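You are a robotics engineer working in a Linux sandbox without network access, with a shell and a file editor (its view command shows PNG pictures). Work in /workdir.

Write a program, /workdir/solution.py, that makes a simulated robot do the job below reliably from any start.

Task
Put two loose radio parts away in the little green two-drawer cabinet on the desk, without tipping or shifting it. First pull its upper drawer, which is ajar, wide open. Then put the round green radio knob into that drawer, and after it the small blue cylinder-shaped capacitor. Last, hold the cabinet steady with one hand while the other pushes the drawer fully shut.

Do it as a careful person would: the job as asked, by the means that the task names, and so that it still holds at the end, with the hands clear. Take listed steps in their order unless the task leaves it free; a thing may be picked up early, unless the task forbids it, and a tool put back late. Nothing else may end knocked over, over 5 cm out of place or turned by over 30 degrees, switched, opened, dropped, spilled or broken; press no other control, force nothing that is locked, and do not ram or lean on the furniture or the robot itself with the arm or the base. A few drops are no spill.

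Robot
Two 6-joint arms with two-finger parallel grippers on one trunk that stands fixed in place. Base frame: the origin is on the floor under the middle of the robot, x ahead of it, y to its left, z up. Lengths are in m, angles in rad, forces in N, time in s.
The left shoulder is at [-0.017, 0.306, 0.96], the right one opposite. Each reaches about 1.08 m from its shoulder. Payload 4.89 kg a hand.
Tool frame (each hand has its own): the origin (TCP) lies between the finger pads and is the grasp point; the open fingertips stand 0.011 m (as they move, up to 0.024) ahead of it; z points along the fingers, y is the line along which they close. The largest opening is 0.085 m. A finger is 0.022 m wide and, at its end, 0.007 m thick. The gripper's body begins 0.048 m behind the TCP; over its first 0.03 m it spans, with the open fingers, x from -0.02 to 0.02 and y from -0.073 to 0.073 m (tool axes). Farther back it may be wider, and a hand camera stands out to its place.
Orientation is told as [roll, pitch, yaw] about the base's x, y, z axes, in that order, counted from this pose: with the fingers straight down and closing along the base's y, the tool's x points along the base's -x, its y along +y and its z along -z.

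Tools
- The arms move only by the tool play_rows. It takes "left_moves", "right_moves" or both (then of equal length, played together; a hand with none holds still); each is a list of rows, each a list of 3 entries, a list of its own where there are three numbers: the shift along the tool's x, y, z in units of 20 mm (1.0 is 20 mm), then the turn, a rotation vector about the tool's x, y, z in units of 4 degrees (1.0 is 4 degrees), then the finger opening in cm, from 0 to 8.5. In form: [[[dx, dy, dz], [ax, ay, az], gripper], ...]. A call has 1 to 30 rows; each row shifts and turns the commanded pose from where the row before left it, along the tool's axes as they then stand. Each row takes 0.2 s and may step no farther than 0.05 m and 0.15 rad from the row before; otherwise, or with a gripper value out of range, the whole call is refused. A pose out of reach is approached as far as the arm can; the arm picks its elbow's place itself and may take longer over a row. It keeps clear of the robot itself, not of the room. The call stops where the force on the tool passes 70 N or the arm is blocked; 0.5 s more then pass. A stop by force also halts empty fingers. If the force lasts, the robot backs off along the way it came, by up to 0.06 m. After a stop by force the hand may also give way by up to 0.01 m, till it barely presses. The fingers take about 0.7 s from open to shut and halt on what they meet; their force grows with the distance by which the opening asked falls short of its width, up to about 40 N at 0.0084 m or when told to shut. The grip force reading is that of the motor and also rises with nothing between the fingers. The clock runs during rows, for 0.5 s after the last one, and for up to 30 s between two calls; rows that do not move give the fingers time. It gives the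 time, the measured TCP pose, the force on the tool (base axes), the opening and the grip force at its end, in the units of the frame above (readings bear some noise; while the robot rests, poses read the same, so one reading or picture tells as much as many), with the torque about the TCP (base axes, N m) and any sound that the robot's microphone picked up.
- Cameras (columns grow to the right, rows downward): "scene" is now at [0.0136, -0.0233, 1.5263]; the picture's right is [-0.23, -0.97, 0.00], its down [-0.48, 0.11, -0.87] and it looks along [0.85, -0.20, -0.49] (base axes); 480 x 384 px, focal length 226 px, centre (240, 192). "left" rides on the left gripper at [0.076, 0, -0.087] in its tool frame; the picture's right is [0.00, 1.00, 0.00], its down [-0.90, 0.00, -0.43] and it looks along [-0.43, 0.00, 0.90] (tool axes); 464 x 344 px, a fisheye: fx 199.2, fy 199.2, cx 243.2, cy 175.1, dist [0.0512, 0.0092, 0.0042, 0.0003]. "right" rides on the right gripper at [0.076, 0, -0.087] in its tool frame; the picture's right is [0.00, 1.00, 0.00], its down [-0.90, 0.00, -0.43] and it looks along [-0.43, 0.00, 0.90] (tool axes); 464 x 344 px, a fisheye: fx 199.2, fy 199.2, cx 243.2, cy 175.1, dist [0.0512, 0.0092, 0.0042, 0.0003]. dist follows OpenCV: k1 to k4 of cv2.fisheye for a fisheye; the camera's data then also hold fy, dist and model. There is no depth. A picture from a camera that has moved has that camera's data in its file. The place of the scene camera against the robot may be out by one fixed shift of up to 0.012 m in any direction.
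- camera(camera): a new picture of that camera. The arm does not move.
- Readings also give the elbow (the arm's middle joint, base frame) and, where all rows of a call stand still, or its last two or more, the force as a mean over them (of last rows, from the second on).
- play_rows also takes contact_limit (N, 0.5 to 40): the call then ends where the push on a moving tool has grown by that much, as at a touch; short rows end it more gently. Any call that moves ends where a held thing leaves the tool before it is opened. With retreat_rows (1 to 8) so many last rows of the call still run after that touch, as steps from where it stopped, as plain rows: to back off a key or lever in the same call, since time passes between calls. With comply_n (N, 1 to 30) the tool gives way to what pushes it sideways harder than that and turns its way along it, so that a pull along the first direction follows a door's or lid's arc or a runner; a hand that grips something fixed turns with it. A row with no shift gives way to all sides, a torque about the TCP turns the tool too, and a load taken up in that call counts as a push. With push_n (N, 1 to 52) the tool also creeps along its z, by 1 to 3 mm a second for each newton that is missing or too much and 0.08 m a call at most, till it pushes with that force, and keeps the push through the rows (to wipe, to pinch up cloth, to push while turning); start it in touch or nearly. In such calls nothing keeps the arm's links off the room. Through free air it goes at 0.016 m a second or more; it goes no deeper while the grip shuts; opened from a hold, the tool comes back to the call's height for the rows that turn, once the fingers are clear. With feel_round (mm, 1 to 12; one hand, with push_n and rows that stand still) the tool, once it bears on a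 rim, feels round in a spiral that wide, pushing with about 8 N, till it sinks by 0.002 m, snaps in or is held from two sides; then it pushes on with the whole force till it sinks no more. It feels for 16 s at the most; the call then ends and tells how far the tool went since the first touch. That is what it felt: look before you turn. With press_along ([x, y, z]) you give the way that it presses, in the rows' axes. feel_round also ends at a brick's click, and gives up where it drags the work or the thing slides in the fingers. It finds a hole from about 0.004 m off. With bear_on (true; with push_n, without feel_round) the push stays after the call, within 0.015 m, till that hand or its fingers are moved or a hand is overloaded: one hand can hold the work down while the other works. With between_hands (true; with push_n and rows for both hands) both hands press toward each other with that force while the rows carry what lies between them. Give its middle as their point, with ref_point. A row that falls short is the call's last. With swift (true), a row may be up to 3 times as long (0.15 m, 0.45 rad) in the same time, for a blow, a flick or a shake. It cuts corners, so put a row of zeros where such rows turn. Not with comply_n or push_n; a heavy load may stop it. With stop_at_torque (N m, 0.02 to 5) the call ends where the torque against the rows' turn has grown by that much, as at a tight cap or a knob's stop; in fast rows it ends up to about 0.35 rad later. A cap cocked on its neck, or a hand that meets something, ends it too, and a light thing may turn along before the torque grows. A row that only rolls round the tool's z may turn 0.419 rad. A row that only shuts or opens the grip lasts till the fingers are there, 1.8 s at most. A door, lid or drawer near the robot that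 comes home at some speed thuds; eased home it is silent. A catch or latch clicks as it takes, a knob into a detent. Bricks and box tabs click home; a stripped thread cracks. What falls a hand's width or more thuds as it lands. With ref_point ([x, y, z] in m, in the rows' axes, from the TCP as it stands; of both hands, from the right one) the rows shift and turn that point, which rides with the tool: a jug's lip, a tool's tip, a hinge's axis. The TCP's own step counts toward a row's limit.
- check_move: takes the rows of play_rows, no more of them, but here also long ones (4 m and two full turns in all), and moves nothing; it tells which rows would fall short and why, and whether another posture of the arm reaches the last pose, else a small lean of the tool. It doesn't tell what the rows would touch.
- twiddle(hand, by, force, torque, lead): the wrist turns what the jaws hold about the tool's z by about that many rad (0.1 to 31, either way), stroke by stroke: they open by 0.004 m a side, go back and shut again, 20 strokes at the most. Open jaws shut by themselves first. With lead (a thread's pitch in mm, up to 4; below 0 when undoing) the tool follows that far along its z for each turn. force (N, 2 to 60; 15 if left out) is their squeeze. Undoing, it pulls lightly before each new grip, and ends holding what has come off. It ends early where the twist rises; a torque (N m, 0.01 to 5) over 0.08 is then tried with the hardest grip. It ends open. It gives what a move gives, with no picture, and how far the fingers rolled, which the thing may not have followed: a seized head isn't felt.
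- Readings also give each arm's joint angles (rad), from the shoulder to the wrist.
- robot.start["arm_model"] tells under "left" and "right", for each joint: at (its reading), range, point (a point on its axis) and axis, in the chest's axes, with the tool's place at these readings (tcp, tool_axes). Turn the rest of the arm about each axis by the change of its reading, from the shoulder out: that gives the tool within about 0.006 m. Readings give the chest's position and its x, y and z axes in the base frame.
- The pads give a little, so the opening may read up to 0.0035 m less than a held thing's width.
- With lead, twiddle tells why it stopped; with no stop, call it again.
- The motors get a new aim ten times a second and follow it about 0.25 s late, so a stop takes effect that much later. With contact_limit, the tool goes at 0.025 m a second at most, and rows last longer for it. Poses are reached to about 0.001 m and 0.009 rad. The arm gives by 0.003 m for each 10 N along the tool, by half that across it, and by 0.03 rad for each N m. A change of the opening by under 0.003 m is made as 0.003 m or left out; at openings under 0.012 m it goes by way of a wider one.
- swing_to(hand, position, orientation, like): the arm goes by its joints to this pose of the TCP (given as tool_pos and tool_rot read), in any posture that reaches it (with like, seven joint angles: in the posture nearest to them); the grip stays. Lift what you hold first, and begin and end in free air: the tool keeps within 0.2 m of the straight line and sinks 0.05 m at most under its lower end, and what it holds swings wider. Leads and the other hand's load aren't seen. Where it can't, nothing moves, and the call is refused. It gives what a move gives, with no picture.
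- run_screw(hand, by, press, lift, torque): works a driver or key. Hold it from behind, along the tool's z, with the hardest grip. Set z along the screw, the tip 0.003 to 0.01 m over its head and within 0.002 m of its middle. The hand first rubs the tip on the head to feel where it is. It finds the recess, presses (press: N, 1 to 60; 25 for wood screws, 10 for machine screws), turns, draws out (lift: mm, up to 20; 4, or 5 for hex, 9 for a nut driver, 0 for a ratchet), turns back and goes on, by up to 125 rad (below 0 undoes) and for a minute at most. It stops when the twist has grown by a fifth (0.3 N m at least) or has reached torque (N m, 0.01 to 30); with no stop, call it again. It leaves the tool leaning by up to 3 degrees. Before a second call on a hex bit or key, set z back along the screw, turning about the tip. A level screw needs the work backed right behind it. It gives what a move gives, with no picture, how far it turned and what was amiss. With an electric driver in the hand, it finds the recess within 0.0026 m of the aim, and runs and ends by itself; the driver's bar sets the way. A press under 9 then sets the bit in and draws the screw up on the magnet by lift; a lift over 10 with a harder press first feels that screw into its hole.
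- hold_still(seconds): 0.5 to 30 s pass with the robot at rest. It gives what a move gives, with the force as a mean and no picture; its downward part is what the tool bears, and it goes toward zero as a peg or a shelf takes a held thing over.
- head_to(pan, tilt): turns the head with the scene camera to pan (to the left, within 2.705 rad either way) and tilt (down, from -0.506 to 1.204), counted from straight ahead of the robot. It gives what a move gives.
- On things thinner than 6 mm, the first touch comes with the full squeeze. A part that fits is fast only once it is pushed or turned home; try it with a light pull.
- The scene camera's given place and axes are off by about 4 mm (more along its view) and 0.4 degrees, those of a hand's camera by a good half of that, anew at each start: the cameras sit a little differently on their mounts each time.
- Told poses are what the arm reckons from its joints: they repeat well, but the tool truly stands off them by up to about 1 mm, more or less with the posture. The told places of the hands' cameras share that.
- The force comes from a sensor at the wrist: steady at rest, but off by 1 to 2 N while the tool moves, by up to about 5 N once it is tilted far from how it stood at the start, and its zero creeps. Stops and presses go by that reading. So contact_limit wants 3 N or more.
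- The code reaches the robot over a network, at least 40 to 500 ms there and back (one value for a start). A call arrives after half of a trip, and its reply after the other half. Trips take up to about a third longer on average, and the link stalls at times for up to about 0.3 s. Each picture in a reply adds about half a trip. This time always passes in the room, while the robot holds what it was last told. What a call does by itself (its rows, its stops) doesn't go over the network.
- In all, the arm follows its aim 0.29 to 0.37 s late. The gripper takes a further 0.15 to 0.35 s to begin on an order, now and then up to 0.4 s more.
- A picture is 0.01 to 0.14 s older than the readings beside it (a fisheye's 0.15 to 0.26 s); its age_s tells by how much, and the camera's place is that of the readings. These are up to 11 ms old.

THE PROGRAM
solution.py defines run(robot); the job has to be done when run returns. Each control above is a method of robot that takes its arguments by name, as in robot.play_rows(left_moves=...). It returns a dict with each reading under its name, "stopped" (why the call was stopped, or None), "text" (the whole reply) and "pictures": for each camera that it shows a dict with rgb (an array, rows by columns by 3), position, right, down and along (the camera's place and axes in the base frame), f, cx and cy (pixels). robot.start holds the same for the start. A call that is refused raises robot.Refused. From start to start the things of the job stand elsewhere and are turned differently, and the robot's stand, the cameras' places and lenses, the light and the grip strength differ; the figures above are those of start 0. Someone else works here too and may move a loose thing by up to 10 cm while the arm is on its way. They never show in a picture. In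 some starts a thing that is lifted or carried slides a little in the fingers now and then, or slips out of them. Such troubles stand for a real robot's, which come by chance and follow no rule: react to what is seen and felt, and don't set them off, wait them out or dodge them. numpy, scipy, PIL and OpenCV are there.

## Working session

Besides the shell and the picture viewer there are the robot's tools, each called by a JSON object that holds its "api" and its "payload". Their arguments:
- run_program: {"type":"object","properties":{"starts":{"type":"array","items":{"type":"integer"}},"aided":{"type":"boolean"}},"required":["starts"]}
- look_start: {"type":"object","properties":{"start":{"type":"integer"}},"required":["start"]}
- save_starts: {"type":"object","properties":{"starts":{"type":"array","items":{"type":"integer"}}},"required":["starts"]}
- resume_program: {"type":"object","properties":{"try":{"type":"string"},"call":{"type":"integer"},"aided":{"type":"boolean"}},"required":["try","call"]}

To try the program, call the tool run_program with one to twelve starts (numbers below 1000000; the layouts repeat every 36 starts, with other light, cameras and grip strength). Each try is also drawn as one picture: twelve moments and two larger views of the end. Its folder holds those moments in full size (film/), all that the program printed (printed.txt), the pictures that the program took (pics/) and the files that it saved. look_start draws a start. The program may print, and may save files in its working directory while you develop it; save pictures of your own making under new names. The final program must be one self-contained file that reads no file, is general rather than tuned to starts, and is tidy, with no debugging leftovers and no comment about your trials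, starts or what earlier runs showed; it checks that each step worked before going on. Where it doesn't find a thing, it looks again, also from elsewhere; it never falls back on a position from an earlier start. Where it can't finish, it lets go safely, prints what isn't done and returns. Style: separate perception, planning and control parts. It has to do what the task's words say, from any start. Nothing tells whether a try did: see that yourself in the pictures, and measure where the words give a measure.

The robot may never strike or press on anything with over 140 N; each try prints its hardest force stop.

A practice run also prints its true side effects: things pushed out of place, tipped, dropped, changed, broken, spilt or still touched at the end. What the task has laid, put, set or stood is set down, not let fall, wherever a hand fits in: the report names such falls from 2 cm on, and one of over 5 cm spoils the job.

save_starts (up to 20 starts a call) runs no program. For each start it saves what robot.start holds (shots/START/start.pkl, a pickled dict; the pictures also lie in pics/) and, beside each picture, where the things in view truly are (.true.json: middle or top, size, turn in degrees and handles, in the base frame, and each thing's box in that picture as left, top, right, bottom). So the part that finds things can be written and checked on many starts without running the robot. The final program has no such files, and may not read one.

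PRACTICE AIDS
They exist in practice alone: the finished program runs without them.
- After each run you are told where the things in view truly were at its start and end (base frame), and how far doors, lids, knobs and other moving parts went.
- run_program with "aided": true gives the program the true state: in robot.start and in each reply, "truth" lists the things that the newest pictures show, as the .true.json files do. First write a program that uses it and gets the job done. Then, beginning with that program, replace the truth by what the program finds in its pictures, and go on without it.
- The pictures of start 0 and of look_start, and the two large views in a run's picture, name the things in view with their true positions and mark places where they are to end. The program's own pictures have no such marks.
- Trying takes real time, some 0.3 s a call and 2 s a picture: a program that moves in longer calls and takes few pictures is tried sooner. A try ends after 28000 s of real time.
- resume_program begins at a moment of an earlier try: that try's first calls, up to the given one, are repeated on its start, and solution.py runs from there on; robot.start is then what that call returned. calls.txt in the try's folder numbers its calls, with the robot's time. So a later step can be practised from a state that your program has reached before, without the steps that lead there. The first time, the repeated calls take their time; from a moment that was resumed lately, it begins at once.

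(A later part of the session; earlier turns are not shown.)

```bash
cd /workdir; cat runs/008_start4/log.txt | head -250; ls runs/008_start4
```

```text
   0.0 desk [ 0.5867 -0.2458  0.735 ] -0.001359877852833282
   0.0 >> measure_cabinet (real 1)
   0.0    plan right Look c0.0 m5.90 [ 1.855 -0.002  0.245  0.28 ]
   0.0      rows right 22 {} [0.7118, -0.3629, 1.1119] F [0.21, -0.43, 0.64] oF [-0.7, -0.2, 0.0] w 0.0851  
   6.2   picture 0 right
   6.2    fit_cab 1 0.16 err [  -1.2    7.  -162.2   -0.9] true [ 0.715  -0.409   2.7616  0.025 ]
   6.2    fit_cab 1 0.34 err [   9.5   15.1 -166.   -16.7] true [ 0.715  -0.409   2.7616  0.025 ]
   6.2    fit_cab 1 0.85 err [ 0.6  1.8  0.2 -2.7] true [ 0.715  -0.409   2.7616  0.025 ]
   6.2    fit_cab 1 0.65 err [  24.5    2.  -179.1   -4.4] true [ 0.715  -0.409   2.7616  0.025 ]
   6.2    plan right Look c0.0 m4.21 [-0.187 -0.001  0.239  0.28 ]
   6.2      rows right 24 {} [0.7547, -0.4162, 1.112] F [-0.03, 0.02, 0.31] oF [-0.3, -0.7, -0.2] w 0.0851  
  13.3   picture 1 right
  13.3    fit_cab 1 0.73 err [ 1.   0.1  0.2 -1.5] true [ 0.715  -0.409   2.7616  0.025 ]
  13.3    fit_cab 1 0.74 err [ 1.   0.1  0.1 -1.2] true [ 0.715  -0.409   2.7616  0.025 ]
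  13.3    fit_cab 1 0.75 err [ 1.   0.1  0.  -1. ] true [ 0.715  -0.409   2.7616  0.025 ]
  13.3    fit_cab 1 0.65 err [  25.5    0.3 -179.4   -3.5] true [ 0.715  -0.409   2.7616  0.025 ]
  13.3    plan right Look c0.0 m6.28 [-2.252  0.004  0.247  0.28 ]
  13.3      rows right 24 {} [0.6679, -0.4448, 1.1117] F [0.54, -0.09, 0.33] oF [0.1, -0.6, -0.2] w 0.0851  
  20.6   picture 2 right
  20.6    fit_cab 1 0.83 err [-0.7  0.4 -0.1 -0.4] true [ 0.715  -0.409   2.7616  0.025 ]
  20.6    fit_cab 1 0.76 err [-0.7  0.3  0.1 -1.5] true [ 0.715  -0.409   2.7616  0.025 ]
  20.6    fit_cab 3 0.78 err [-0.1  0.7 -0.  -0.1] true [ 0.715  -0.409   2.7616  0.025 ] [-0.2  1.  -2.8  0.7  2.1  0.3]
  20.6    put 0.17 knob [ 0.7539 -0.2458  0.7435] up err [ 1.9 -3.8  0.5] tilt 0
  20.6    put 0.17 capacitor [ 0.7308 -0.1519  0.749 ] up err [ 0.8 -1.9 -6. ] tilt 0
  20.6    put 0.35 knob [ 0.7512 -0.2464  0.7435] up err [-0.8 -4.4  0.5] tilt 0
  20.6    put 0.31 capacitor [ 0.7282 -0.1536  0.749 ] up err [-1.8 -3.6 -6. ] tilt 0
  20.6    put 0.36 knob [ 0.7518 -0.2442  0.7435] up err [-0.2 -2.2  0.5] tilt 0
  20.6    put 0.33 capacitor [ 0.729 -0.151  0.749] up err [-1. -1. -6.] tilt 0
  20.6 >> pull_drawer (real 36)
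  20.6    plan left Hold c0.2 m2.34 [-2.21  -0.656  0.003  0.021 -0.006  0.707]
  20.6    plan right Pull c0.3 m1.32 [-1.565 -0.197 -0.122  0.     0.181  0.007  0.638]
  20.6    plan right Hold c0.0 m6.05 [-2.677 -0.005  0.01  -0.02  -0.     0.08 ]
  20.6    plan left Pull c0.4 m1.33 [ 1.58   0.199 -0.251 -0.     0.18   0.007  0.861]
  20.6    plan left Pull c0.6 m1.34 [ 1.608  0.397 -0.372 -0.001  0.182  0.007  0.587]
  20.6    plan right Hold c0.0 m2.42 [-0.524  0.023  0.003 -0.02   0.     0.39 ]
  20.6 >> ready_pair (real 41)
  20.6      rows right 26 {} [0.4144, -0.5474, 1.1824] F [0.11, -0.02, 0.89] oF [0.0, -0.7, -0.4] w 0.0851  
  32.6      rows left 24 {} [0.5891, -0.3436, 1.0047] F [-1.07, -0.27, 0.16] oF [0.2, 0.0, 0.5] w 0.0451  
  38.3      rows right 26 {} [0.7349, -0.4289, 0.9946] F [0.43, -0.31, 0.76] oF [-0.9, 0.2, 0.7] w 0.0  
  44.5 >> confirm_cabinet (real 77)
  44.5   picture 3 right
  44.5    fit_cab 1 0.94 err [-0.4  0.4  0.3 14.1] true [ 0.715  -0.409   2.7616  0.025 ]
  44.5 >> measure_cabinet (real 79)
  44.5    plan right Look c0.0 m4.05 [0.757 0.001 0.244 0.28 ]
  44.5      rows left 24 {} [0.3831, -0.0546, 1.1928] F [-0.07, -0.44, -0.6] oF [-0.1, 0.0, -0.2] w 0.0851  
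  50.9      rows right 19 {} [0.7419, -0.3681, 1.1117] F [-0.14, -0.18, 0.65] oF [-0.2, -0.6, -0.8] w 0.0848  
  55.6   picture 4 right
  55.6    fit_cab 1 0.85 err [-0.3  0.8 -0.   0.6] true [ 0.715  -0.409   2.7616  0.025 ]
  55.6    fit_cab 1 0.84 err [-0.3  0.8  0.   0.5] true [ 0.715  -0.409   2.7616  0.025 ]
  55.6    plan right Look c0.0 m5.25 [-1.134  0.     0.242  0.28 ]
  55.6      rows right 23 {} [0.725, -0.4531, 1.1117] F [-0.08, 0.32, 0.42] oF [-0.4, -0.7, -0.5] w 0.0848  
  62.0   picture 5 right
  62.0    fit_cab 1 0.80 err [-0.1  0.5  0.   0.1] true [ 0.715  -0.409   2.7616  0.025 ]
  62.0    fit_cab 1 0.78 err [-0.1  0.5  0.1 -0.3] true [ 0.715  -0.409   2.7616  0.025 ]
  62.0    fit_cab 2 0.80 err [-0.2  0.7  0.   0.2] true [ 0.715  -0.409   2.7616  0.025 ]
  62.0    put 0.37 knob [ 0.7533 -0.2461  0.7435] up err [ 1.3 -4.1  0.5] tilt 0
  62.0    put 0.38 capacitor [ 0.7285 -0.1518  0.749 ] up err [-1.5 -1.8 -6. ] tilt 0
  62.0      rows right 16 {} [0.4152, -0.5494, 1.1827] F [0.05, 0.08, 0.57] oF [0.0, -0.3, -0.4] w 0.0848  
  67.1      rows left 24 {} [0.5893, -0.3423, 1.0035] F [-1.39, -0.11, -0.32] oF [1.1, 0.4, 0.9] w 0.0451  
  72.9      rows right 26 {} [0.7355, -0.4289, 0.9949] F [0.2, 0.07, 0.69] oF [-1.3, -0.1, -0.1] w 0.0  
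  79.2      rows right 4 {'contact_limit': 6.0} [0.7355, -0.4288, 0.9657] F [-0.22, -0.08, 0.72] oF [-1.2, -0.2, 0.4] w 0.0  
  81.7      rows right 15 {'contact_limit': 3.5} [0.7354, -0.4289, 0.9596] F [-0.2, 0.0, 0.9] oF [-1.5, -0.2, -0.1] w 0.0 stopped in row 11 (right hand): the force on the tool changed by as much as was asked; the commanded pose now  
  84.6      rows right 10 {'push_n': 14.0, 'bear_on': True} [0.7355, -0.429, 0.9596] F [-1.91, -0.47, 13.27] oF [-1.4, -0.3, 0.4] w 0.0  
  87.5      rows left 4 {'contact_limit': 6.0} [0.5915, -0.3502, 0.9815] F [-0.94, -0.12, -0.19] oF [-2.2, -0.4, 14.5] w 0.0451  
  89.8      rows left 5 {'contact_limit': 6.0} [0.5994, -0.3647, 0.9297] F [-0.95, -0.75, 0.04] oF [-2.1, -0.4, 14.6] w 0.0451  
  93.3      rows left 30 {'contact_limit': 22} [0.5184, -0.3325, 0.9302] F [2.5, -2.3, 0.6] oF [-2.5, -0.4, 14.5] w 0.0456  
 100.3      rows left 4 {'contact_limit': 22} [0.5132, -0.3304, 0.9303] F [2.79, -1.97, 1.17] oF [-2.3, -0.3, 14.5] w 0.0456  
 102.1      rows left 1 {} [0.518, -0.3331, 0.9289] F [-1.5, 0.2, -0.7] oF [-2.0, -0.6, 14.7] w 0.0451  
 103.3      rows left 7 {} [0.5096, -0.3119, 1.0038] F [-1.1, -0.2, -0.1] oF [-1.9, -0.5, 14.1] w 0.0451  
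 105.7      rows right 1 {} [0.7355, -0.429, 0.9596] F [0.2, -0.1, 3.4] oF [-1.1, 0.3, -0.1] w 0.0  
 106.8      rows right 3 {} [0.7352, -0.4288, 0.9944] F [-0.3, 0.0, 0.5] oF [-1.2, 0.3, -0.4] w 0.0  
 108.3 >> measure_cabinet (real 202)
 108.3    plan right Look c0.0 m4.90 [ 0.782 -0.003  0.235  0.28 ]
 108.3      rows left 24 {} [0.383, -0.0549, 1.1932] F [-0.06, -0.83, -0.05] oF [-0.4, -0.3, 1.0] w 0.0851  
 114.3      rows right 19 {} [0.6999, -0.3531, 1.1122] F [-0.65, 0.4, 0.6] oF [-0.3, -1.0, 0.0] w 0.0851  
 119.1   picture 6 right
 119.1    fit_cab 1 0.89 err [-0.5  0.7 -0.1 -0.5] true [ 0.715  -0.409   2.7612  0.1088]
 119.1    fit_cab 1 0.88 err [-0.5  0.8 -0.  -0.6] true [ 0.715  -0.409   2.7612  0.1088]
 119.1    plan right Look c0.0 m6.16 [-1.135  0.002  0.249  0.28 ]
 119.1      rows right 23 {} [0.687, -0.4385, 1.1121] F [-0.25, 0.2, 0.27] oF [0.4, -0.8, 0.0] w 0.0851  
 125.5   picture 7 right
 125.5    fit_cab 1 0.89 err [-0.2  0.3 -0.1 -0.4] true [ 0.715  -0.409   2.7612  0.1088]
 125.5    fit_cab 1 0.91 err [-0.2  0.3 -0.1 -0.6] true [ 0.715  -0.409   2.7612  0.1088]
 125.5    fit_cab 2 0.88 err [-0.3  0.5 -0.1 -0.5] true [ 0.715  -0.409   2.7612  0.1088]
 125.5    put 0.39 knob [ 0.7506 -0.246   0.7435] up err [-1.4 -4.   0.5] tilt 0
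 125.5 >> find knob (real 234)
 125.5    plan right Look c0.0 m2.88 [-0.266  0.002  0.159  0.339]
 125.5      rows right 13 {} [0.7829, -0.2546, 0.9841] F [-0.25, -0.02, 0.65] oF [0.1, -1.1, -0.3] w 0.0851  
 130.2   picture 8 right
 130.2    put 0.66 knob [ 0.753  -0.2435  0.7435] up err [ 1.  -1.5  0.5] tilt 0
 130.2    put 0.24 capacitor [ 0.7273 -0.154   0.749 ] up err [-2.7 -4.  -6. ] tilt 0
 130.2    plan right Grasp c0.1 m2.26 [ 2.594  0.    -0.043 -0.     0.981  0.071]
 130.2    plan left Grasp c0.1 m2.41 [-0.677  0.    -0.269  0.     1.     0.089]
 130.2 >> pick_up (real 245)
 130.2      rows right 30 {} [0.7562, -0.2447, 0.9911] F [0.4, -0.1, -0.3] oF [0.3, -1.3, -0.1] w 0.0544  
 140.0      rows right 2 {} [0.7563, -0.2448, 0.9911] F [0.26, -0.15, -0.12] oF [0.0, -1.1, -0.5] w 0.0544  
 141.3      rows right 10 {'contact_limit': 6.0} [0.7552, -0.2452, 0.8361] F [-0.42, 0.25, 0.55] oF [-0.1, -1.1, -0.6] w 0.0544  
 148.8      rows right 3 {'contact_limit': 6.0} [0.7559, -0.2461, 0.8374] F [-0.28, 0.47, 0.22] oF [0.0, -1.4, -0.4] w 0.0544  
 150.3      rows right 4 {'contact_limit': 6.0} [0.7551, -0.244, 0.8159] F [-0.01, -0.28, 1.17] oF [0.4, -1.1, -0.3] w 0.0544  
 152.5 >> inspect (real 278)
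 152.5   picture 9 right
 152.5    put 1.00 knob [ 0.713  -0.3069  0.7435] up err [ 1.  -0.9  0.5] tilt 0
 152.5 !! inspect the knob is no longer where it was
 152.5 !! pick_up the knob is no longer where it was
 152.5      rows right 2 {} [0.7561, -0.246, 0.8379] F [0.5, -0.2, 0.6] oF [0.1, -1.3, -0.5] w 0.0544  
 154.6      rows right 13 {} [0.7561, -0.2451, 0.9907] F [-0.3, -0.2, 0.4] oF [0.2, -1.1, -0.3] w 0.0544  
 158.1 >> find knob (real 287)
 158.1    plan right Look c0.0 m3.68 [-0.052 -0.     0.18   0.34 ]
 158.1      rows right 30 {} [0.7518, -0.3085, 0.9841] F [-0.01, 0.36, 0.45] oF [0.2, -1.2, -0.4] w 0.0851  
 165.3   picture 10 right
 165.3    put 0.65 knob [ 0.7125 -0.3065  0.7435] up err [ 0.5 -0.5  0.5] tilt 0
 165.3    put 0.28 capacitor [ 0.729 -0.153  0.749] up err [-1. -3. -6.] tilt 0
 165.3    plan right Grasp c0.1 m2.20 [-1.783 -0.    -0.208  0.     0.992  0.059]
 165.3    plan left Grasp c0.3 m2.02 [-1.564  0.    -0.379 -0.     0.993  0.139]
 165.3 >> pick_up (real 301)
 165.3      rows right 22 {} [0.7151, -0.2925, 0.992] F [0.01, -0.5, 0.25] oF [0.4, -0.9, -0.5] w 0.0544  
 173.5      rows right 11 {'contact_limit': 6.0} [0.7155, -0.2918, 0.8253] F [-0.13, -0.2, 1.07] oF [0.1, -1.1, -0.6] w 0.0544  
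 181.5      rows right 3 {'contact_limit': 6.0} [0.7156, -0.2941, 0.8161] F [-0.07, -0.09, 0.5] oF [0.1, -1.0, -0.4] w 0.0544  
 183.2 >> inspect (real 325)
 183.2   picture 11 right
 183.2    fit_part 2 0.64 knob [ 0.7127 -0.3062  0.7436] [-0.3668 -0.9303  0.    ] err [ 0.7 -0.2  0.6] tilt 0
 183.2    put 1.00 knob [ 0.7127 -0.3062  0.7436] [-0.3668 -0.9303  0.    ] err [ 0.7 -0.2  0.6] tilt 0
 183.2      rows right 4 {'contact_limit': 6.0} [0.7145, -0.2966, 0.7942] F [-0.1, -0.38, 0.58] oF [0.1, -1.0, -0.6] w 0.0544  
 186.2      rows right 14 {'contact_limit': 6.0} [0.7136, -0.3033, 0.7601] F [-0.42, -0.03, 0.47] oF [0.2, -1.3, -0.6] w 0.0544  
 189.9      rows right 8 {} [0.7135, -0.3031, 0.761] F [-0.99, 0.01, 2.37] oF [0.1, -1.0, -0.5] w 0.0253  
 193.3      rows right 3 {} [0.714, -0.2966, 0.7937] F [0.2, -0.5, 0.6] oF [0.1, -0.8, -0.3] w 0.0253  
 194.8      rows right 2 {} [0.716, -0.2939, 0.8162] F [0.0, -0.8, 0.4] oF [0.3, -1.0, -0.4] w 0.0253  
 196.1      rows right 1 {} [0.7155, -0.2915, 0.8251] F [-0.4, -0.9, 0.9] oF [0.2, -1.1, -0.3] w 0.0253  
 197.3      rows right 14 {} [0.7144, -0.2932, 0.9917] F [0.2, -0.7, 0.3] oF [-0.2, -0.9, -0.2] w 0.0253  
 201.0    plan right SetDown c1.1 m1.14 [-0.713 -0.159  0.226  0.111  0.     0.599]
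 201.0      rows right 30 {} [0.6174, -0.3481, 1.0015] F [0.7, -0.2, 0.0] oF [0.3, -1.0, -0.2] w 0.0243  
 208.8      rows right 10 {} [0.59, -0.3571, 0.9985] F [0.22, 0.19, -0.33] oF [0.3, -1.1, -0.3] w 0.0243  
 211.7 >> confirm_cabinet (real 375)
 211.7   picture 12 right
 211.7    fit_cab 1 0.81 err [-0.4  0.5 -0.   2.2] true [ 0.715  -0.409   2.7612  0.1088]
 211.7 >> set_down (real 376)
 211.7      rows right 3 {'contact_limit': 6.0} [0.5892, -0.3565, 0.9994] F [0.56, -0.45, -0.12] oF [0.4, -0.4, -0.3] w 0.0243  
 213.8      rows right 29 {'contact_limit': 6.0} [0.6066, -0.3625, 0.892] F [-0.46, -0.53, 0.18] oF [0.3, -0.7, -0.3] w 0.0243  
 220.5      rows right 24 {'contact_limit': 3.5} [0.6074, -0.3655, 0.8788] F [0.3, -0.6, 0.7] oF [0.0, -1.1, -0.4] w 0.0243 stopped in row 22 (right hand): the force on the tool changed by as much as was asked; the commanded pose now  
 225.7      rows right 5 {} [0.6074, -0.3655, 0.8788] F [0.16, -0.51, 0.38] oF [0.0, -1.2, -0.3] w 0.0243  
 227.7      rows right 6 {} [0.6074, -0.3655, 0.8788] F [0.19, -0.53, 0.2] oF [0.0, -1.1, -0.3] w 0.0336  
 230.3      rows right 2 {} [0.6068, -0.3622, 0.8916] F [0.0, -1.0, -0.6] oF [0.0, -0.8, -0.6] w 0.0336  
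 231.7      rows right 10 {} [0.5889, -0.3554, 1.0002] F [0.5, -0.4, 0.2] oF [0.2, -0.9, -0.5] w 0.0336  
 234.6    put 1.00 knob [ 0.6118 -0.3681  0.8619] [-0.21    0.9013 -0.379 ] err [-2.2  2.9  6.9] tilt 0
 234.6 >> find knob (real 413)
 234.6    plan right Look c0.0 m5.67 [-0.157 -0.001  0.244  0.33 ]
 234.6      rows right 26 {} [0.6642, -0.376, 1.0884] F [-0.43, -0.13, 0.61] oF [0.3, -0.7, -0.5] w 0.0851  
 241.0   picture 13 right
 241.0    put 0.94 knob [ 0.6147 -0.3727  0.8545] up err [ 0.7 -1.7 -0.5] tilt 0
 241.0 >> find capacitor (real 422)
 241.0    plan right Look c0.0 m2.50 [-0.326  0.008  0.117  0.332]
 241.0      rows right 13 {} [0.7514, -0.1629, 0.9825] F [-0.14, 0.05, 0.65] oF [0.1, -0.8, -0.1] w 0.0851  
 245.3   picture 14 right
 245.3    plan right Look c0.3 m2.20 [-1.471  0.237  0.4    0.373]
 245.3      rows right 22 {} [0.8955, -0.2073, 0.9967] F [0.35, -0.24, 0.55] oF [-0.3, -0.3, -0.5] w 0.0851  
 253.8   picture 15 right
 253.8    put 0.30 capacitor [ 0.7318 -0.1525  0.749 ] up err [ 1.8 -2.5 -6. ] tilt 0
 253.8    plan right Look c0.0 m2.55 [-0.419  0.019  0.13   0.333]
 253.8      rows right 23 {} [0.7551, -0.1669, 0.9829] F [0.01, -0.25, 0.49] oF [-0.3, -0.7, -0.1] w 0.0851  
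 262.7   picture 16 right
 262.7    plan right Look c0.0 m2.83 [-0.956 -0.015  0.224  0.341]
 262.7      rows right 14 {} [0.8572, -0.4437, 0.9844] F [-0.31, 0.26, 0.84] oF [-0.3, -0.5, -0.2] w 0.0851  
 267.1   picture 17 right
 267.1    plan right Look c0.4 m5.46 [ 1.049  0.035 -0.288  0.351]
 267.1      rows right 24 {} [0.5741, -0.4583, 0.9852] F [0.27, -0.22, 0.07] oF [0.0, 0.0, 0.1] w 0.0851  
 273.5   picture 18 right
 273.5    plan right Look c0.2 m2.19 [ 0.677 -0.184 -0.017  0.347]
 273.5      rows right 14 {} [0.7492, -0.6767, 0.9908] F [-0.19, -0.32, 0.43] oF [0.1, 0.1, 0.2] w 0.0851  
 277.9   picture 19 right
 277.9    plan right Look c0.6 m2.14 [ 1.431 -0.22   0.541  0.47 ]
 277.9      rows right 24 {} [0.9348, -0.5593, 1.0731] F [-0.16, -0.15, 0.07] oF [0.1, 0.2, -0.2] w 0.0851  
 287.2   picture 20 right
 287.2    plan right Look c0.8 m2.15 [ 1.386 -0.36   0.602  0.492]
 287.2      rows right 7 {} [0.9606, -0.5608, 1.0677] F [0.34, -0.92, -0.24] oF [0.0, -0.3, 0.0] w 0.0851  
 290.2   picture 21 right
 290.2    plan right Look c0.0 m2.80 [-1.261  0.003  0.172  0.338]
 290.2      rows right 30 {} [0.6042, -0.8562, 1.0275] F [-0.4, -0.6, 0.0] oF [-0.3, 0.1, -0.2] w 0.0851  
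 300.8      rows right 5 {} [0.6169, -0.8405, 0.9831] F [-0.07, 0.04, 0.38] oF [-0.6, 0.1, 0.1] w 0.0851  
 302.9   picture 22 right
 302.9    plan right Look c0.8 m1.86 [ 1.798 -0.14   0.85   0.446]
 302.9 !! find there is no clear way for the right arm
 302.9 >> find capacitor (real 525)
 302.9    plan right Look c0.9 m2.16 [ 1.267 -0.461  0.57   0.508]
 302.9      rows right 30 {} [0.9647, -0.5659, 1.0738] F [0.1, 0.0, -0.2] oF [-0.2, 0.0, 0.2] w 0.0851  
 316.1      rows right 2 {} [0.9648, -0.5658, 1.074] F [-0.05, -0.39, -0.34] oF [-0.3, -0.1, -0.1] w 0.0851  
 317.4   picture 23 right
 317.4    plan right Look c1.1 m2.04 [-2.503  0.598 -0.085  0.497]
 317.4      rows right 30 {} [0.9541, -0.5617, 1.1238] F [-0.3, -1.5, -1.3] oF [-0.1, -0.2, 0.1] w 0.0851  
 327.8      rows right 10 {} [0.9767, -0.5837, 1.0672] F [0.43, -1.02, -0.23] oF [0.0, -1.2, -0.1] w 0.0851  
 330.8   picture 24 right
 330.8    plan right Look c1.1 m2.23 [-2.914  0.516  0.269  0.547]
 330.8      rows right 9 {} [0.9733, -0.6089, 1.1299] F [0.35, -0.86, -0.83] oF [0.0, -1.2, 0.0] w 0.0851  
 334.2   picture 25 right
 334.2    plan right Look c1.1 m2.04 [-3.052  0.518  0.303  0.55 ]
 334.2      rows right 7 {} [0.9672, -0.6153, 1.1297] F [0.68, -1.67, -0.79] oF [-0.3, -1.0, -0.4] w 0.0851  
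 337.3   picture 26 right
 337.3    put 0.52 capacitor [ 0.5915 -0.5003  0.749 ] up err [-138.5 -350.3   -6. ] tilt 0
 337.3    plan right Look c0.0 m5.27 [-0.362 -0.001  0.2    0.335]
 337.3      rows right 30 {} [0.6319, -0.5143, 0.9834] F [-0.5, 0.1, 0.4] oF [-0.2, 0.1, -0.2] w 0.0851  
 348.2      rows right 1 {} [0.6319, -0.5144, 0.9834] F [-0.45, 0.13, 0.39] oF [-0.2, -0.1, -0.1] w 0.0851  
 349.3   picture 27 right
 349.3    put 0.49 capacitor [ 0.73   -0.1498  0.749 ] up err [ 0.   0.2 -6. ] tilt 0
 349.3    plan right Look c0.0 m2.53 [-0.376  0.013  0.119  0.333]
 349.3      rows right 16 {} [0.7506, -0.1618, 0.9835] F [-0.56, -0.32, 0.18] oF [-0.3, -0.2, 0.0] w 0.0851  
 354.2   picture 28 right
 354.2    plan right Look c1.1 m2.12 [ 0.921 -0.625  0.485  0.539]
 354.2      rows right 19 {} [0.9491, -0.5767, 1.08] F [0.25, -0.85, -0.47] oF [-0.5, -0.5, -0.8] w 0.0851  
 359.7   picture 29 right
 359.7    plan right Look c1.2 m1.99 [-3.137  0.519  0.706  0.522]
 359.7      rows right 30 {} [0.7951, -0.5866, 1.0663] F [0.8, -1.0, -1.7] oF [-0.3, 0.0, -0.4] w 0.0851  
 369.9      rows right 12 {} [0.7907, -0.6928, 1.0502] F [0.91, -1.3, -1.26] oF [-0.2, 0.1, -0.1] w 0.0851  
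 373.3   picture 30 right
 373.3    plan right Look c1.2 m2.09 [-3.029  0.618  0.286  0.55 ]
 373.3      rows right 26 {} [0.9855, -0.5992, 1.1066] F [-0.04, -1.12, -0.93] oF [-0.1, -0.2, 0.1] w 0.0851  
 382.9   picture 31 right
 382.9    put 0.18 capacitor [ 0.5884 -0.5305  0.749 ] up err [-141.6 -380.5   -6. ] tilt 0
 382.9    plan right Look c0.0 m5.51 [-0.459 -0.     0.174  0.334]
 382.9      rows right 30 {} [0.6218, -0.5478, 0.9831] F [-0.72, -0.21, 0.2] oF [-0.7, 0.0, -0.4] w 0.0851  
 393.6   picture 32 right
 393.6    plan right Look c1.3 m2.03 [-2.255  0.622 -0.247  0.541]
 393.6      rows right 26 {} [0.98, -0.592, 1.0806] F [0.0, -0.79, -0.45] oF [-0.1, 0.0, -0.1] w 0.0851  
 403.0   picture 33 right
 403.0    plan right Look c1.3 m1.94 [3.134 0.577 0.758 0.529]
 403.0 !! find there is no clear way for the right arm
 403.0 >> find capacitor (real 684)
 403.0    plan right Look c1.3 m1.98 [ 1.498 -0.415  0.921  0.544]
 403.0      rows right 30 {} [0.9957, -0.4649, 1.0695] F [-0.1, -0.9, -0.5] oF [-0.2, -0.6, -0.2] w 0.0851  
 416.3      rows right 11 {} [0.9841, -0.5603, 1.0284] F [0.04, -1.03, -0.84] oF [0.1, -0.1, -0.1] w 0.0851  
 419.5   picture 34 right
 419.5 >> measure_cabinet (real 708)
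 419.5    plan right Look c0.0 m4.80 [ 0.775 -0.001  0.241  0.28 ]
 419.5      rows right 16 {} [0.7021, -0.3526, 1.1121] F [-0.8, -0.18, 0.04] oF [0.1, -0.4, 0.1] w 0.0851  
 424.3   picture 35 right
 424.3    fit_cab 1 0.88 err [-0.4  0.7 -0.1 -0.1] true [ 0.715  -0.409   2.7612  0.1088]
 424.3    fit_cab 1 0.87 err [-0.4  0.7 -0.1 -0.1] true [ 0.715  -0.409   2.7612  0.1088]
 424.3    plan right Look c0.0 m6.12 [-1.126 -0.004  0.245  0.28 ]
 424.3      rows right 23 {} [0.6885, -0.437, 1.1128] F [0.03, 0.67, 0.47] oF [0.0, -0.1, 0.3] w 0.0851  
 430.7   picture 36 right
 430.7    fit_cab 1 0.90 err [-0.5  0.4 -0.1 -0.3] true [ 0.715  -0.409   2.7612  0.1088]
 430.7    fit_cab 1 0.91 err [-0.5  0.4 -0.1 -0.3] true [ 0.715  -0.409   2.7612  0.1088]
 430.7    fit_cab 2 0.87 err [-0.4  0.5 -0.1 -0.2] true [ 0.715  -0.409   2.7612  0.1088]
 430.7    put 0.03 capacitor [ 1.0986 -0.9369  0.749 ] up err [ 368.6 -786.9   -6. ] tilt 0
 430.7    put 0.16 capacitor [ 0.7296 -0.154   0.749 ] up err [-0.4 -4.  -6. ] tilt 0
 430.7    put 0.21 capacitor [ 0.7287 -0.153   0.749 ] up err [-1.3 -3.  -6. ] tilt 0
 430.7    plan right Look c0.0 m2.57 [-0.43   0.012  0.13   0.333]
 430.7      rows right 14 {} [0.7521, -0.1662, 0.9829] F [-0.79, -0.09, 0.42] oF [-0.2, 0.0, 0.1] w 0.0851  
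 435.7   picture 37 right
 435.7    plan right Look c0.0 m3.32 [-0.119  0.001  0.177  0.338]
 435.7      rows right 11 {} [0.8243, -0.3308, 0.9828] F [-0.5, -0.3, 0.38] oF [-0.1, -0.3, 0.1] w 0.0851  
 439.7   picture 38 right
calls.txt
film
film.png
log.txt
pics
printed.txt
shots.pkl
solution.py
```

```bash
cd /workdir; cat src/1_base.py
```

```text
"""Put the radio knob and the capacitor away in the upper drawer of the little green cabinet.

Parts: measures, geometry, perception, planning, control, and the job that ties them together.
Lengths are in m, angles in rad, forces in N.
"""
from collections import namedtuple
from copy import copy
from functools import lru_cache
from itertools import combinations, product

import cv2
import numpy as np
from scipy.optimize import least_squares
from scipy.spatial.transform import Rotation

# ======================================================================================
# Measures
# ======================================================================================

HANDS = ("right", "left")
OTHER = {"right": "left", "left": "right"}
UP = np.array([0.0, 0.0, 1.0])
FULLY_OPEN = 0.085
EYE = np.array([0.076, 0.0, -0.087])       # a hand's camera, in the tool's frame
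GAZE = np.array([-0.24, 0.0, 0.97])        # the middle of what it sees past the fingers
DESK_HEIGHT = 0.735

# The desk's frame is found in the pictures: x runs from the front edge to the wall, y to the
# left from the cupboard's inner end, z up from the top. Boxes are (low corner, high corner).
DESK_AREA = np.array([[0.0, -1.0], [0.55, 0.85]])
KEEP_OUT = np.array([
    [[0.520, -1.50, -0.70], [1.000, 1.500, 2.000]],    # wall with its fittings
    [[0.335, 0.072, 0.345], [0.600, 0.900, 2.000]],    # shelves
    [[0.275, -0.42, 0.000], [0.335, -0.355, 0.415]],   # monitor, which stands askew, in three pieces
    [[0.250, -0.53, 0.000], [0.320, -0.420, 0.415]],
    [[0.165, -0.90, 0.000], [0.350, -0.530, 0.415]],
    [[0.410, -0.50, 0.000], [0.600, -0.045, 0.050]],   # oddments along the wall
    [[0.408, 0.112, 0.000], [0.600, 0.174, 0.152]],    # carton
    [[0.325, 0.250, 0.000], [0.600, 0.900, 0.040]],    # adding machine and trays
    [[0.420, 0.250, 0.000], [0.600, 0.900, 0.080]],
    [[0.000, 0.225, 0.000], [0.290, 0.900, 0.022]],    # piles of paper
    [[-0.45, -0.50, -0.70], [-0.200, 0.000, 0.150]],   # back of the chair
])

# The cabinet's frame: x is the way its drawers come out, z up from the desk, origin under its middle.
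HALF_LENGTH, HALF_WIDTH, CABINET_TOP = 0.080, 0.060, 0.200
FRONT_INNER, FRONT_OUTER, FRONT_HALF, FRONT_FOOT, FRONT_TOP = 0.082, 0.085, 0.0585, 0.103, 0.195
TRAY_HALF, TRAY_FLOOR, TRAY_RIM = 0.050, 0.111, 0.177
TRAVEL, AJAR = 0.116, 0.025

# A kind of part: its outline as stacked cylinders (radius, foot, top), the width at which it is
# gripped, and how far over its foot the fingertips take it when it stands.
Kind = namedtuple("Kind", "name cylinders grip_width tip_height")
KNOB = Kind("knob", ((0.014, 0.0, 0.005), (0.0095, 0.005, 0.017)), 0.019, 0.0065)
CAPACITOR = Kind("capacitor", ((0.009, 0.0, 0.028),), 0.018, 0.010)
KINDS = (KNOB, CAPACITOR)


class Trouble(Exception):
    """A step did not work out."""


# ======================================================================================
# Geometry
# ======================================================================================

def unit(v):
    return v / np.linalg.norm(v, axis=-1, keepdims=True)


def dot(a, b):
    return (a * b).sum(-1)


def level(angle):
    """The horizontal unit vector of a heading."""
    return np.stack([np.cos(angle), np.sin(angle), np.zeros_like(angle)], -1)


def grid(low, high, counts):
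    """Evenly spread points that fill a box."""
    return np.array(list(product(*map(np.linspace, low, high, counts))))


def box_edges(box):
    corners = np.array(list(product(*box.T)))
    return [(a, b) for a, b in combinations(corners, 2) if np.count_nonzero(a != b) == 1]


def box_distance(points, boxes):
    """Signed distance from each point to the nearest box."""
    x, y, z = np.moveaxis(points, -1, 0).astype(np.float32, order="C")
    nearest = np.full(x.shape, np.inf, np.float32)
    for low, high in np.float32(boxes):
        a, b, c = (np.maximum(lo - v, v - hi) for v, lo, hi in zip((x, y, z), low, high))
        outside = np.sqrt(np.maximum(a, 0) ** 2 + np.maximum(b, 0) ** 2 + np.maximum(c, 0) ** 2)
        np.minimum(nearest, outside + np.minimum(np.maximum(np.maximum(a, b), c), 0), out=nearest)
    return nearest


def ball_gap(balls, others):
    """The least gap between two sets of balls (centres, radii); the first may be many sets."""
    a, b = np.float32(balls[0]), np.float32(others[0])
    squares = dot(a, a)[..., None] + dot(b, b)[..., None, :] - 2 * a @ np.swapaxes(b, -1, -2)
    return ((np.sqrt(np.abs(squares)) - np.float32(others[1])).min(-1) - balls[1]).min(-1)


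def join_balls(sets):
    return np.concatenate([centres for centres, _ in sets], -2), np.concatenate([radii for _, radii in sets])


def cast(origin, rays, boxes):
    """How far each ray goes until it meets a box (inf for none), and a number for the face it meets."""
    steps = (boxes - origin) / np.where(np.abs(rays) < 1e-9, 1e-9, rays)[:, None, None]
    enter, leave = steps.min(2), steps.max(2).min(2)
    reach = np.where((enter.max(2) < leave) & (leave > 0), enter.max(2), np.inf)
    first, each = reach.argmin(1), np.arange(len(rays))
    distance = reach[each, first]
    return distance, np.where(np.isinf(distance), -1, 3 * first + enter[each, first].argmax(1))


def search(cost, low, high, rng, count=1500, rounds=9):
    """Minimise a cost that rates many trials at once: sample widely, then ever nearer the best."""
    low, high = np.asarray(low, float), np.asarray(high, float)
    trials = rng.uniform(low, high, (count, len(low)))
    costs = cost(trials)
    for spread in np.geomspace(0.1, 0.004, rounds):
        best = np.argsort(costs)[:max(10, int(count * spread / 4))]
        parents, one, another = trials[rng.choice(best, (3, count // 4))]
        size, blind = rng.uniform(0.1, 1.2, (len(parents), 1)), rng.random((len(parents), 1)) < 0.5
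        step = np.where(blind, rng.normal(size=parents.shape) * spread * (high - low), one - another)
        children = np.clip(parents + size * step, low, high)
        trials, costs = np.r_[trials[best], children], np.r_[costs[best], cost(children)]
    return trials[costs.argmin()], costs.min()


class Frame:
    """A frame on the desk's top, turned about the vertical."""

    def __init__(self, x, y, yaw):
        self.origin, self.yaw = np.array([x, y, DESK_HEIGHT]), yaw
        self.axes = np.stack([level(yaw), level(yaw + np.pi / 2), UP], -1)

    def to_base(self, points):
        return self.origin + np.asarray(points) @ self.axes.T

    def to_local(self, points):
        return (points - self.origin) @ self.axes

    def pose(self, point, axes):
        """A tool's pose given in this frame, in the base frame."""
        return Pose(self.to_base(point), self.axes @ axes)


class Cabinet(Frame):
    """The cabinet's place and how far its upper drawer is out."""

    def __init__(self, x, y, yaw, slide):
        super().__init__(x, y, yaw)
        self.slide, self.outward = slide, self.axes[:, 0]
        self.state = np.array([x, y, yaw, slide])
        end = FRONT_INNER + slide
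        self.body = np.array([
            [[-HALF_LENGTH, -HALF_WIDTH, 0], [HALF_LENGTH, HALF_WIDTH, CABINET_TOP]],
            [[HALF_LENGTH, -FRONT_HALF, 0.004], [FRONT_OUTER, FRONT_HALF, 0.097]]])
        self.front = np.array([[[end, -FRONT_HALF, FRONT_FOOT], [FRONT_OUTER + slide, FRONT_HALF, FRONT_TOP]]])
        self.walls = np.array([
            [[0.07, TRAY_HALF, TRAY_FLOOR], [end, TRAY_HALF + 0.002, TRAY_RIM]],
            [[0.07, -TRAY_HALF - 0.002, TRAY_FLOOR], [end, -TRAY_HALF, TRAY_RIM]],
            [[end - 0.003, -TRAY_HALF, TRAY_FLOOR], [end, TRAY_HALF, TRAY_RIM]]])
        self.floor = np.array([[[0.07, -TRAY_HALF - 0.002, 0.107], [end, TRAY_HALF + 0.002, TRAY_FLOOR]]])
        self.handles = np.array([[[FRONT_OUTER + out, -0.007, z - 0.007], [0.104 + out, 0.007, z + 0.007]]
                                 for out, z in ((0, 0.049), (slide, 0.148))])
        self.sheets = np.r_[self.body, self.front, self.walls, self.floor]
        self.boxes = np.r_[self.sheets, self.handles]
        self.middle = self.to_base([slide / 2, 0, CABINET_TOP])
        self.landmarks = self.to_base(grid([-0.03, -HALF_WIDTH, CABINET_TOP], [end, HALF_WIDTH, CABINET_TOP], (3, 2, 1)))

    def slid(self, slide):
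        return Cabinet(*self.state[:3], slide)

    def offset_from(self, other):
        """The most that a corner of the body or the drawer's front differs between two findings."""
        def corners(c):
            return c.to_base(grid([-HALF_LENGTH, -HALF_WIDTH, 0], [FRONT_OUTER + c.slide, HALF_WIDTH, 0], (2, 2, 1)))
        return np.linalg.norm(corners(self) - corners(other), axis=1).max()

    def holds(self, point):
        x, y, z = self.to_local(point)
        return self.slide - 0.06 < x < FRONT_INNER + self.slide and abs(y) < TRAY_HALF and TRAY_FLOOR < z < TRAY_RIM


class Part(namedtuple("Part", "kind centre axis")):
    """A loose part: the middle of its outline and the direction from its foot to its top."""

    @property
    def radius(self):
        return self.kind.cylinders[0][0]

    @property
    def height(self):
        return self.kind.cylinders[-1][2]

    @property
    def bulk(self):
        """Radius of a ball that stands in for it."""
        return max(self.radius, self.height / 2) + 0.001

    @property
    def upright(self):
        return abs(self.axis[2]) > 0.7

    def depth(self, rise):
        """How far it reaches under its middle when its axis has this upward share."""
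        return np.abs(rise) * self.height / 2 + self.radius * np.sqrt(np.clip(1 - rise ** 2, 0, 1))

    @property
    def foot(self):
        return self.centre[2] - self.depth(self.axis[2])


class Pose(namedtuple("Pose", "point axes")):
    """The tool's point and its axes (as columns); either may hold many."""

    def moved(self, shift):
        return Pose(self.point + shift, self.axes)

    def turn(self, direction):
        """A direction given in the tool's frame, in the base frame."""
        return self.axes @ direction

    def carry(self, points):
        """Points given in the tool's frame, in the base frame."""
        return self.point[..., None, :] + points @ np.swapaxes(self.axes, -1, -2)


def orient(yaw, roll, pitch):
    """Tool axes from fingers-down: pitch leans it about the closing line, roll tips that line."""
    return Rotation.from_euler("ZXY", np.stack([yaw, roll, pitch], -1)).as_matrix() * [-1, 1, -1]


def fingertip(opening):
    """How far ahead of the tool's point the fingertips are; they swing forward as they close."""
    return np.sqrt(0.0575 ** 2 - (opening / 2 - 0.0057) ** 2) - 0.033


Gripper = namedtuple("Gripper", "centres radii side corner blade rough_centres rough_radii")


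@lru_cache
def gripper(opening):
    """The hand as balls in the tool's frame. Marked: each ball's finger, tip corners, the fingers' ends."""
    half, tip = opening / 2, fingertip(opening)
    crank = 0.68 - 0.8 * opening / FULLY_OPEN
    inner, outer = (half + 0.0075, tip - 0.0445), (half + 0.0255, tip - 0.051)
    elbow = (0.0306 + 0.0317 * np.cos(crank), -0.083 + 0.0317 * np.sin(crank))
    bars = [((half + 0.0007, tip - 0.0007), (half + 0.0063, tip - 0.0007), 2, (-0.0103, 0.0103), 0.001),
            ((half + 0.0036, tip - 0.0036), (half + 0.0036, tip - 0.034), 6, (-0.0074, 0.0, 0.0074), 0.0037),
            ((half + 0.0080, tip - 0.0120), (half + 0.0090, tip - 0.036), 5, (0.0,), 0.0052),
            (inner, outer, 3, (-0.0075, 0.0075), 0.0065),
            (outer, elbow, 7, (-0.0075, 0.0075), 0.0065),
            (inner, (0.0132, -0.077), 5, (-0.013, 0.013), 0.007),
            (elbow, (0.0306, -0.083), 3, (0.0,), 0.011)]
    balls = [(x, side * y, z, radius, side, bar)
             for side in (-1, 1) for bar, (start, end, count, across, radius) in enumerate(bars)
             for y, z in np.linspace(start, end, count) for x in across]
    housing = [(0, 0, -0.100, 0.040), (0, 0, -0.125, 0.042), (0.055, 0, -0.115, 0.018), (0.082, 0, -0.100, 0.022)]
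    balls = np.array(balls + [(*ball, 0, len(bars)) for ball in housing])
    rough = np.array(housing + [(0, side * y, z, 0.02) for side in (-1, 1)
                                for y, z in ((half, tip - 0.012), inner, outer, elbow)])
    return Gripper(balls[:, :3], balls[:, 3], balls[:, 4], balls[:, 5] == 0, balls[:, 5] <= 2, rough[:, :3], rough[:, 3])


class Arm:
    """Kinematics of one arm, elbow up and wrist outward, with its lengths taken from the robot's model."""

    RANGE = np.array([[-1.3, -1.0, 0.0, 0.3, 0.3, -3.0], [1.7, 1.9, 2.7, 3.7, 2.85, 3.0]])

    def __init__(self, model, chest):
        points, axes = np.array(model["point"]), np.array(model["axis"])

        def apart(i, j, axis):
            return np.linalg.norm(np.cross(points[j] - points[i], axis))

        self.side, self.base = np.sign(axes[0, 2]), points[0] + chest
        self.upper, self.fore, self.neck = apart(1, 3, axes[1]), apart(3, 4, axes[1]), apart(5, 6, axes[6])
        self.offset = abs((points[5] - points[0]) @ axes[1])
        self.tool = abs((model["tcp"] - points[5]) @ axes[6])

    def forward(self, joints):
        """The tool's pose, and the links as balls (centres, radii)."""
        pan, lift, bend, nod, turn, spin = np.moveaxis(joints, -1, 0)[..., None]
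        out = level(self.side * pan[..., 0])
        inward = self.side * np.cross(UP, out)

        def leaning(angle):
            return np.sin(angle) * out + np.cos(angle) * UP

        elbow = self.base + self.upper * leaning(lift)
        wrist = elbow + self.fore * leaning(lift + bend)
        neck = leaning(lift + bend - nod + np.pi / 2)
        knuckle = wrist + self.offset * inward
        head = knuckle + self.neck * neck
        z = np.cos(turn) * inward - np.sin(turn) * leaning(lift + bend - nod)
        x = -np.cos(spin) * neck - self.side * np.sin(spin) * np.cross(z, neck)
        links = [((self.base + elbow) / 2 + 0.138 * inward, elbow + 0.138 * inward, 5, 0.06), (elbow, elbow + 0.07 * inward, 2, 0.06),
                 (elbow, wrist, 14, 0.04), (wrist - 0.015 * inward, knuckle, 7, 0.041),
                 (knuckle - 0.01 * neck, head + 0.01 * neck, 5, 0.041), (head - 0.02 * z, head + 0.09 * z, 5, 0.042)]
        centres = np.stack([a + (b - a) * t for a, b, count, _ in links for t in np.linspace(0, 1, count)], -2)
        radii = np.concatenate([np.full(count, radius) for _, _, count, radius in links])
        return Pose(head + self.tool * z, np.stack([x, np.cross(z, x), z], -1)), (centres, radii)

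    def inverse(self, pose):
        """The joints for a pose, and the reach that is left over (below 0: out of reach)."""
        x, z = pose.axes[..., 0], pose.axes[..., 2]
        head = pose.point - self.tool * z - self.base
        swing = np.arcsin(np.clip(self.offset / np.hypot(head[..., 0], head[..., 1]), -1, 1))
        heading = np.arctan2(head[..., 1], head[..., 0]) - self.side * swing
        out = level(heading)
        droop = np.arctan2(-dot(z, out), -z[..., 2])
        neck = np.cos(droop)[..., None] * out - np.sin(droop)[..., None] * UP
        ahead, above = dot(head - self.neck * neck, out), (head - self.neck * neck)[..., 2]
        span = np.hypot(ahead, above)
        bend = np.arccos(np.clip((span ** 2 - self.upper ** 2 - self.fore ** 2) / (2 * self.upper * self.fore), -1, 1))
        lift = np.arctan2(ahead, above) - np.arctan2(self.fore * np.sin(bend), self.upper + self.fore * np.cos(bend))
        turn = np.arccos(np.clip(dot(z, self.side * np.cross(UP, out)), -1, 1))
        spin = np.arctan2(-self.side * dot(x, np.cross(z, neck)), -dot(x, neck))
        joints = np.stack([self.side * heading, lift, bend, lift + bend - droop, turn, spin], -1)
        return joints, self.upper + self.fore - span

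    def balls(self, joints, opening, rough=False):
        """Links and hand together as (centres, radii)."""
        pose, links = self.forward(joints)
        hand = gripper(opening)
        centres, radii = (hand.rough_centres, hand.rough_radii) if rough else (hand.centres, hand.radii)
        return join_balls([links, (pose.carry(centres), radii)])
```

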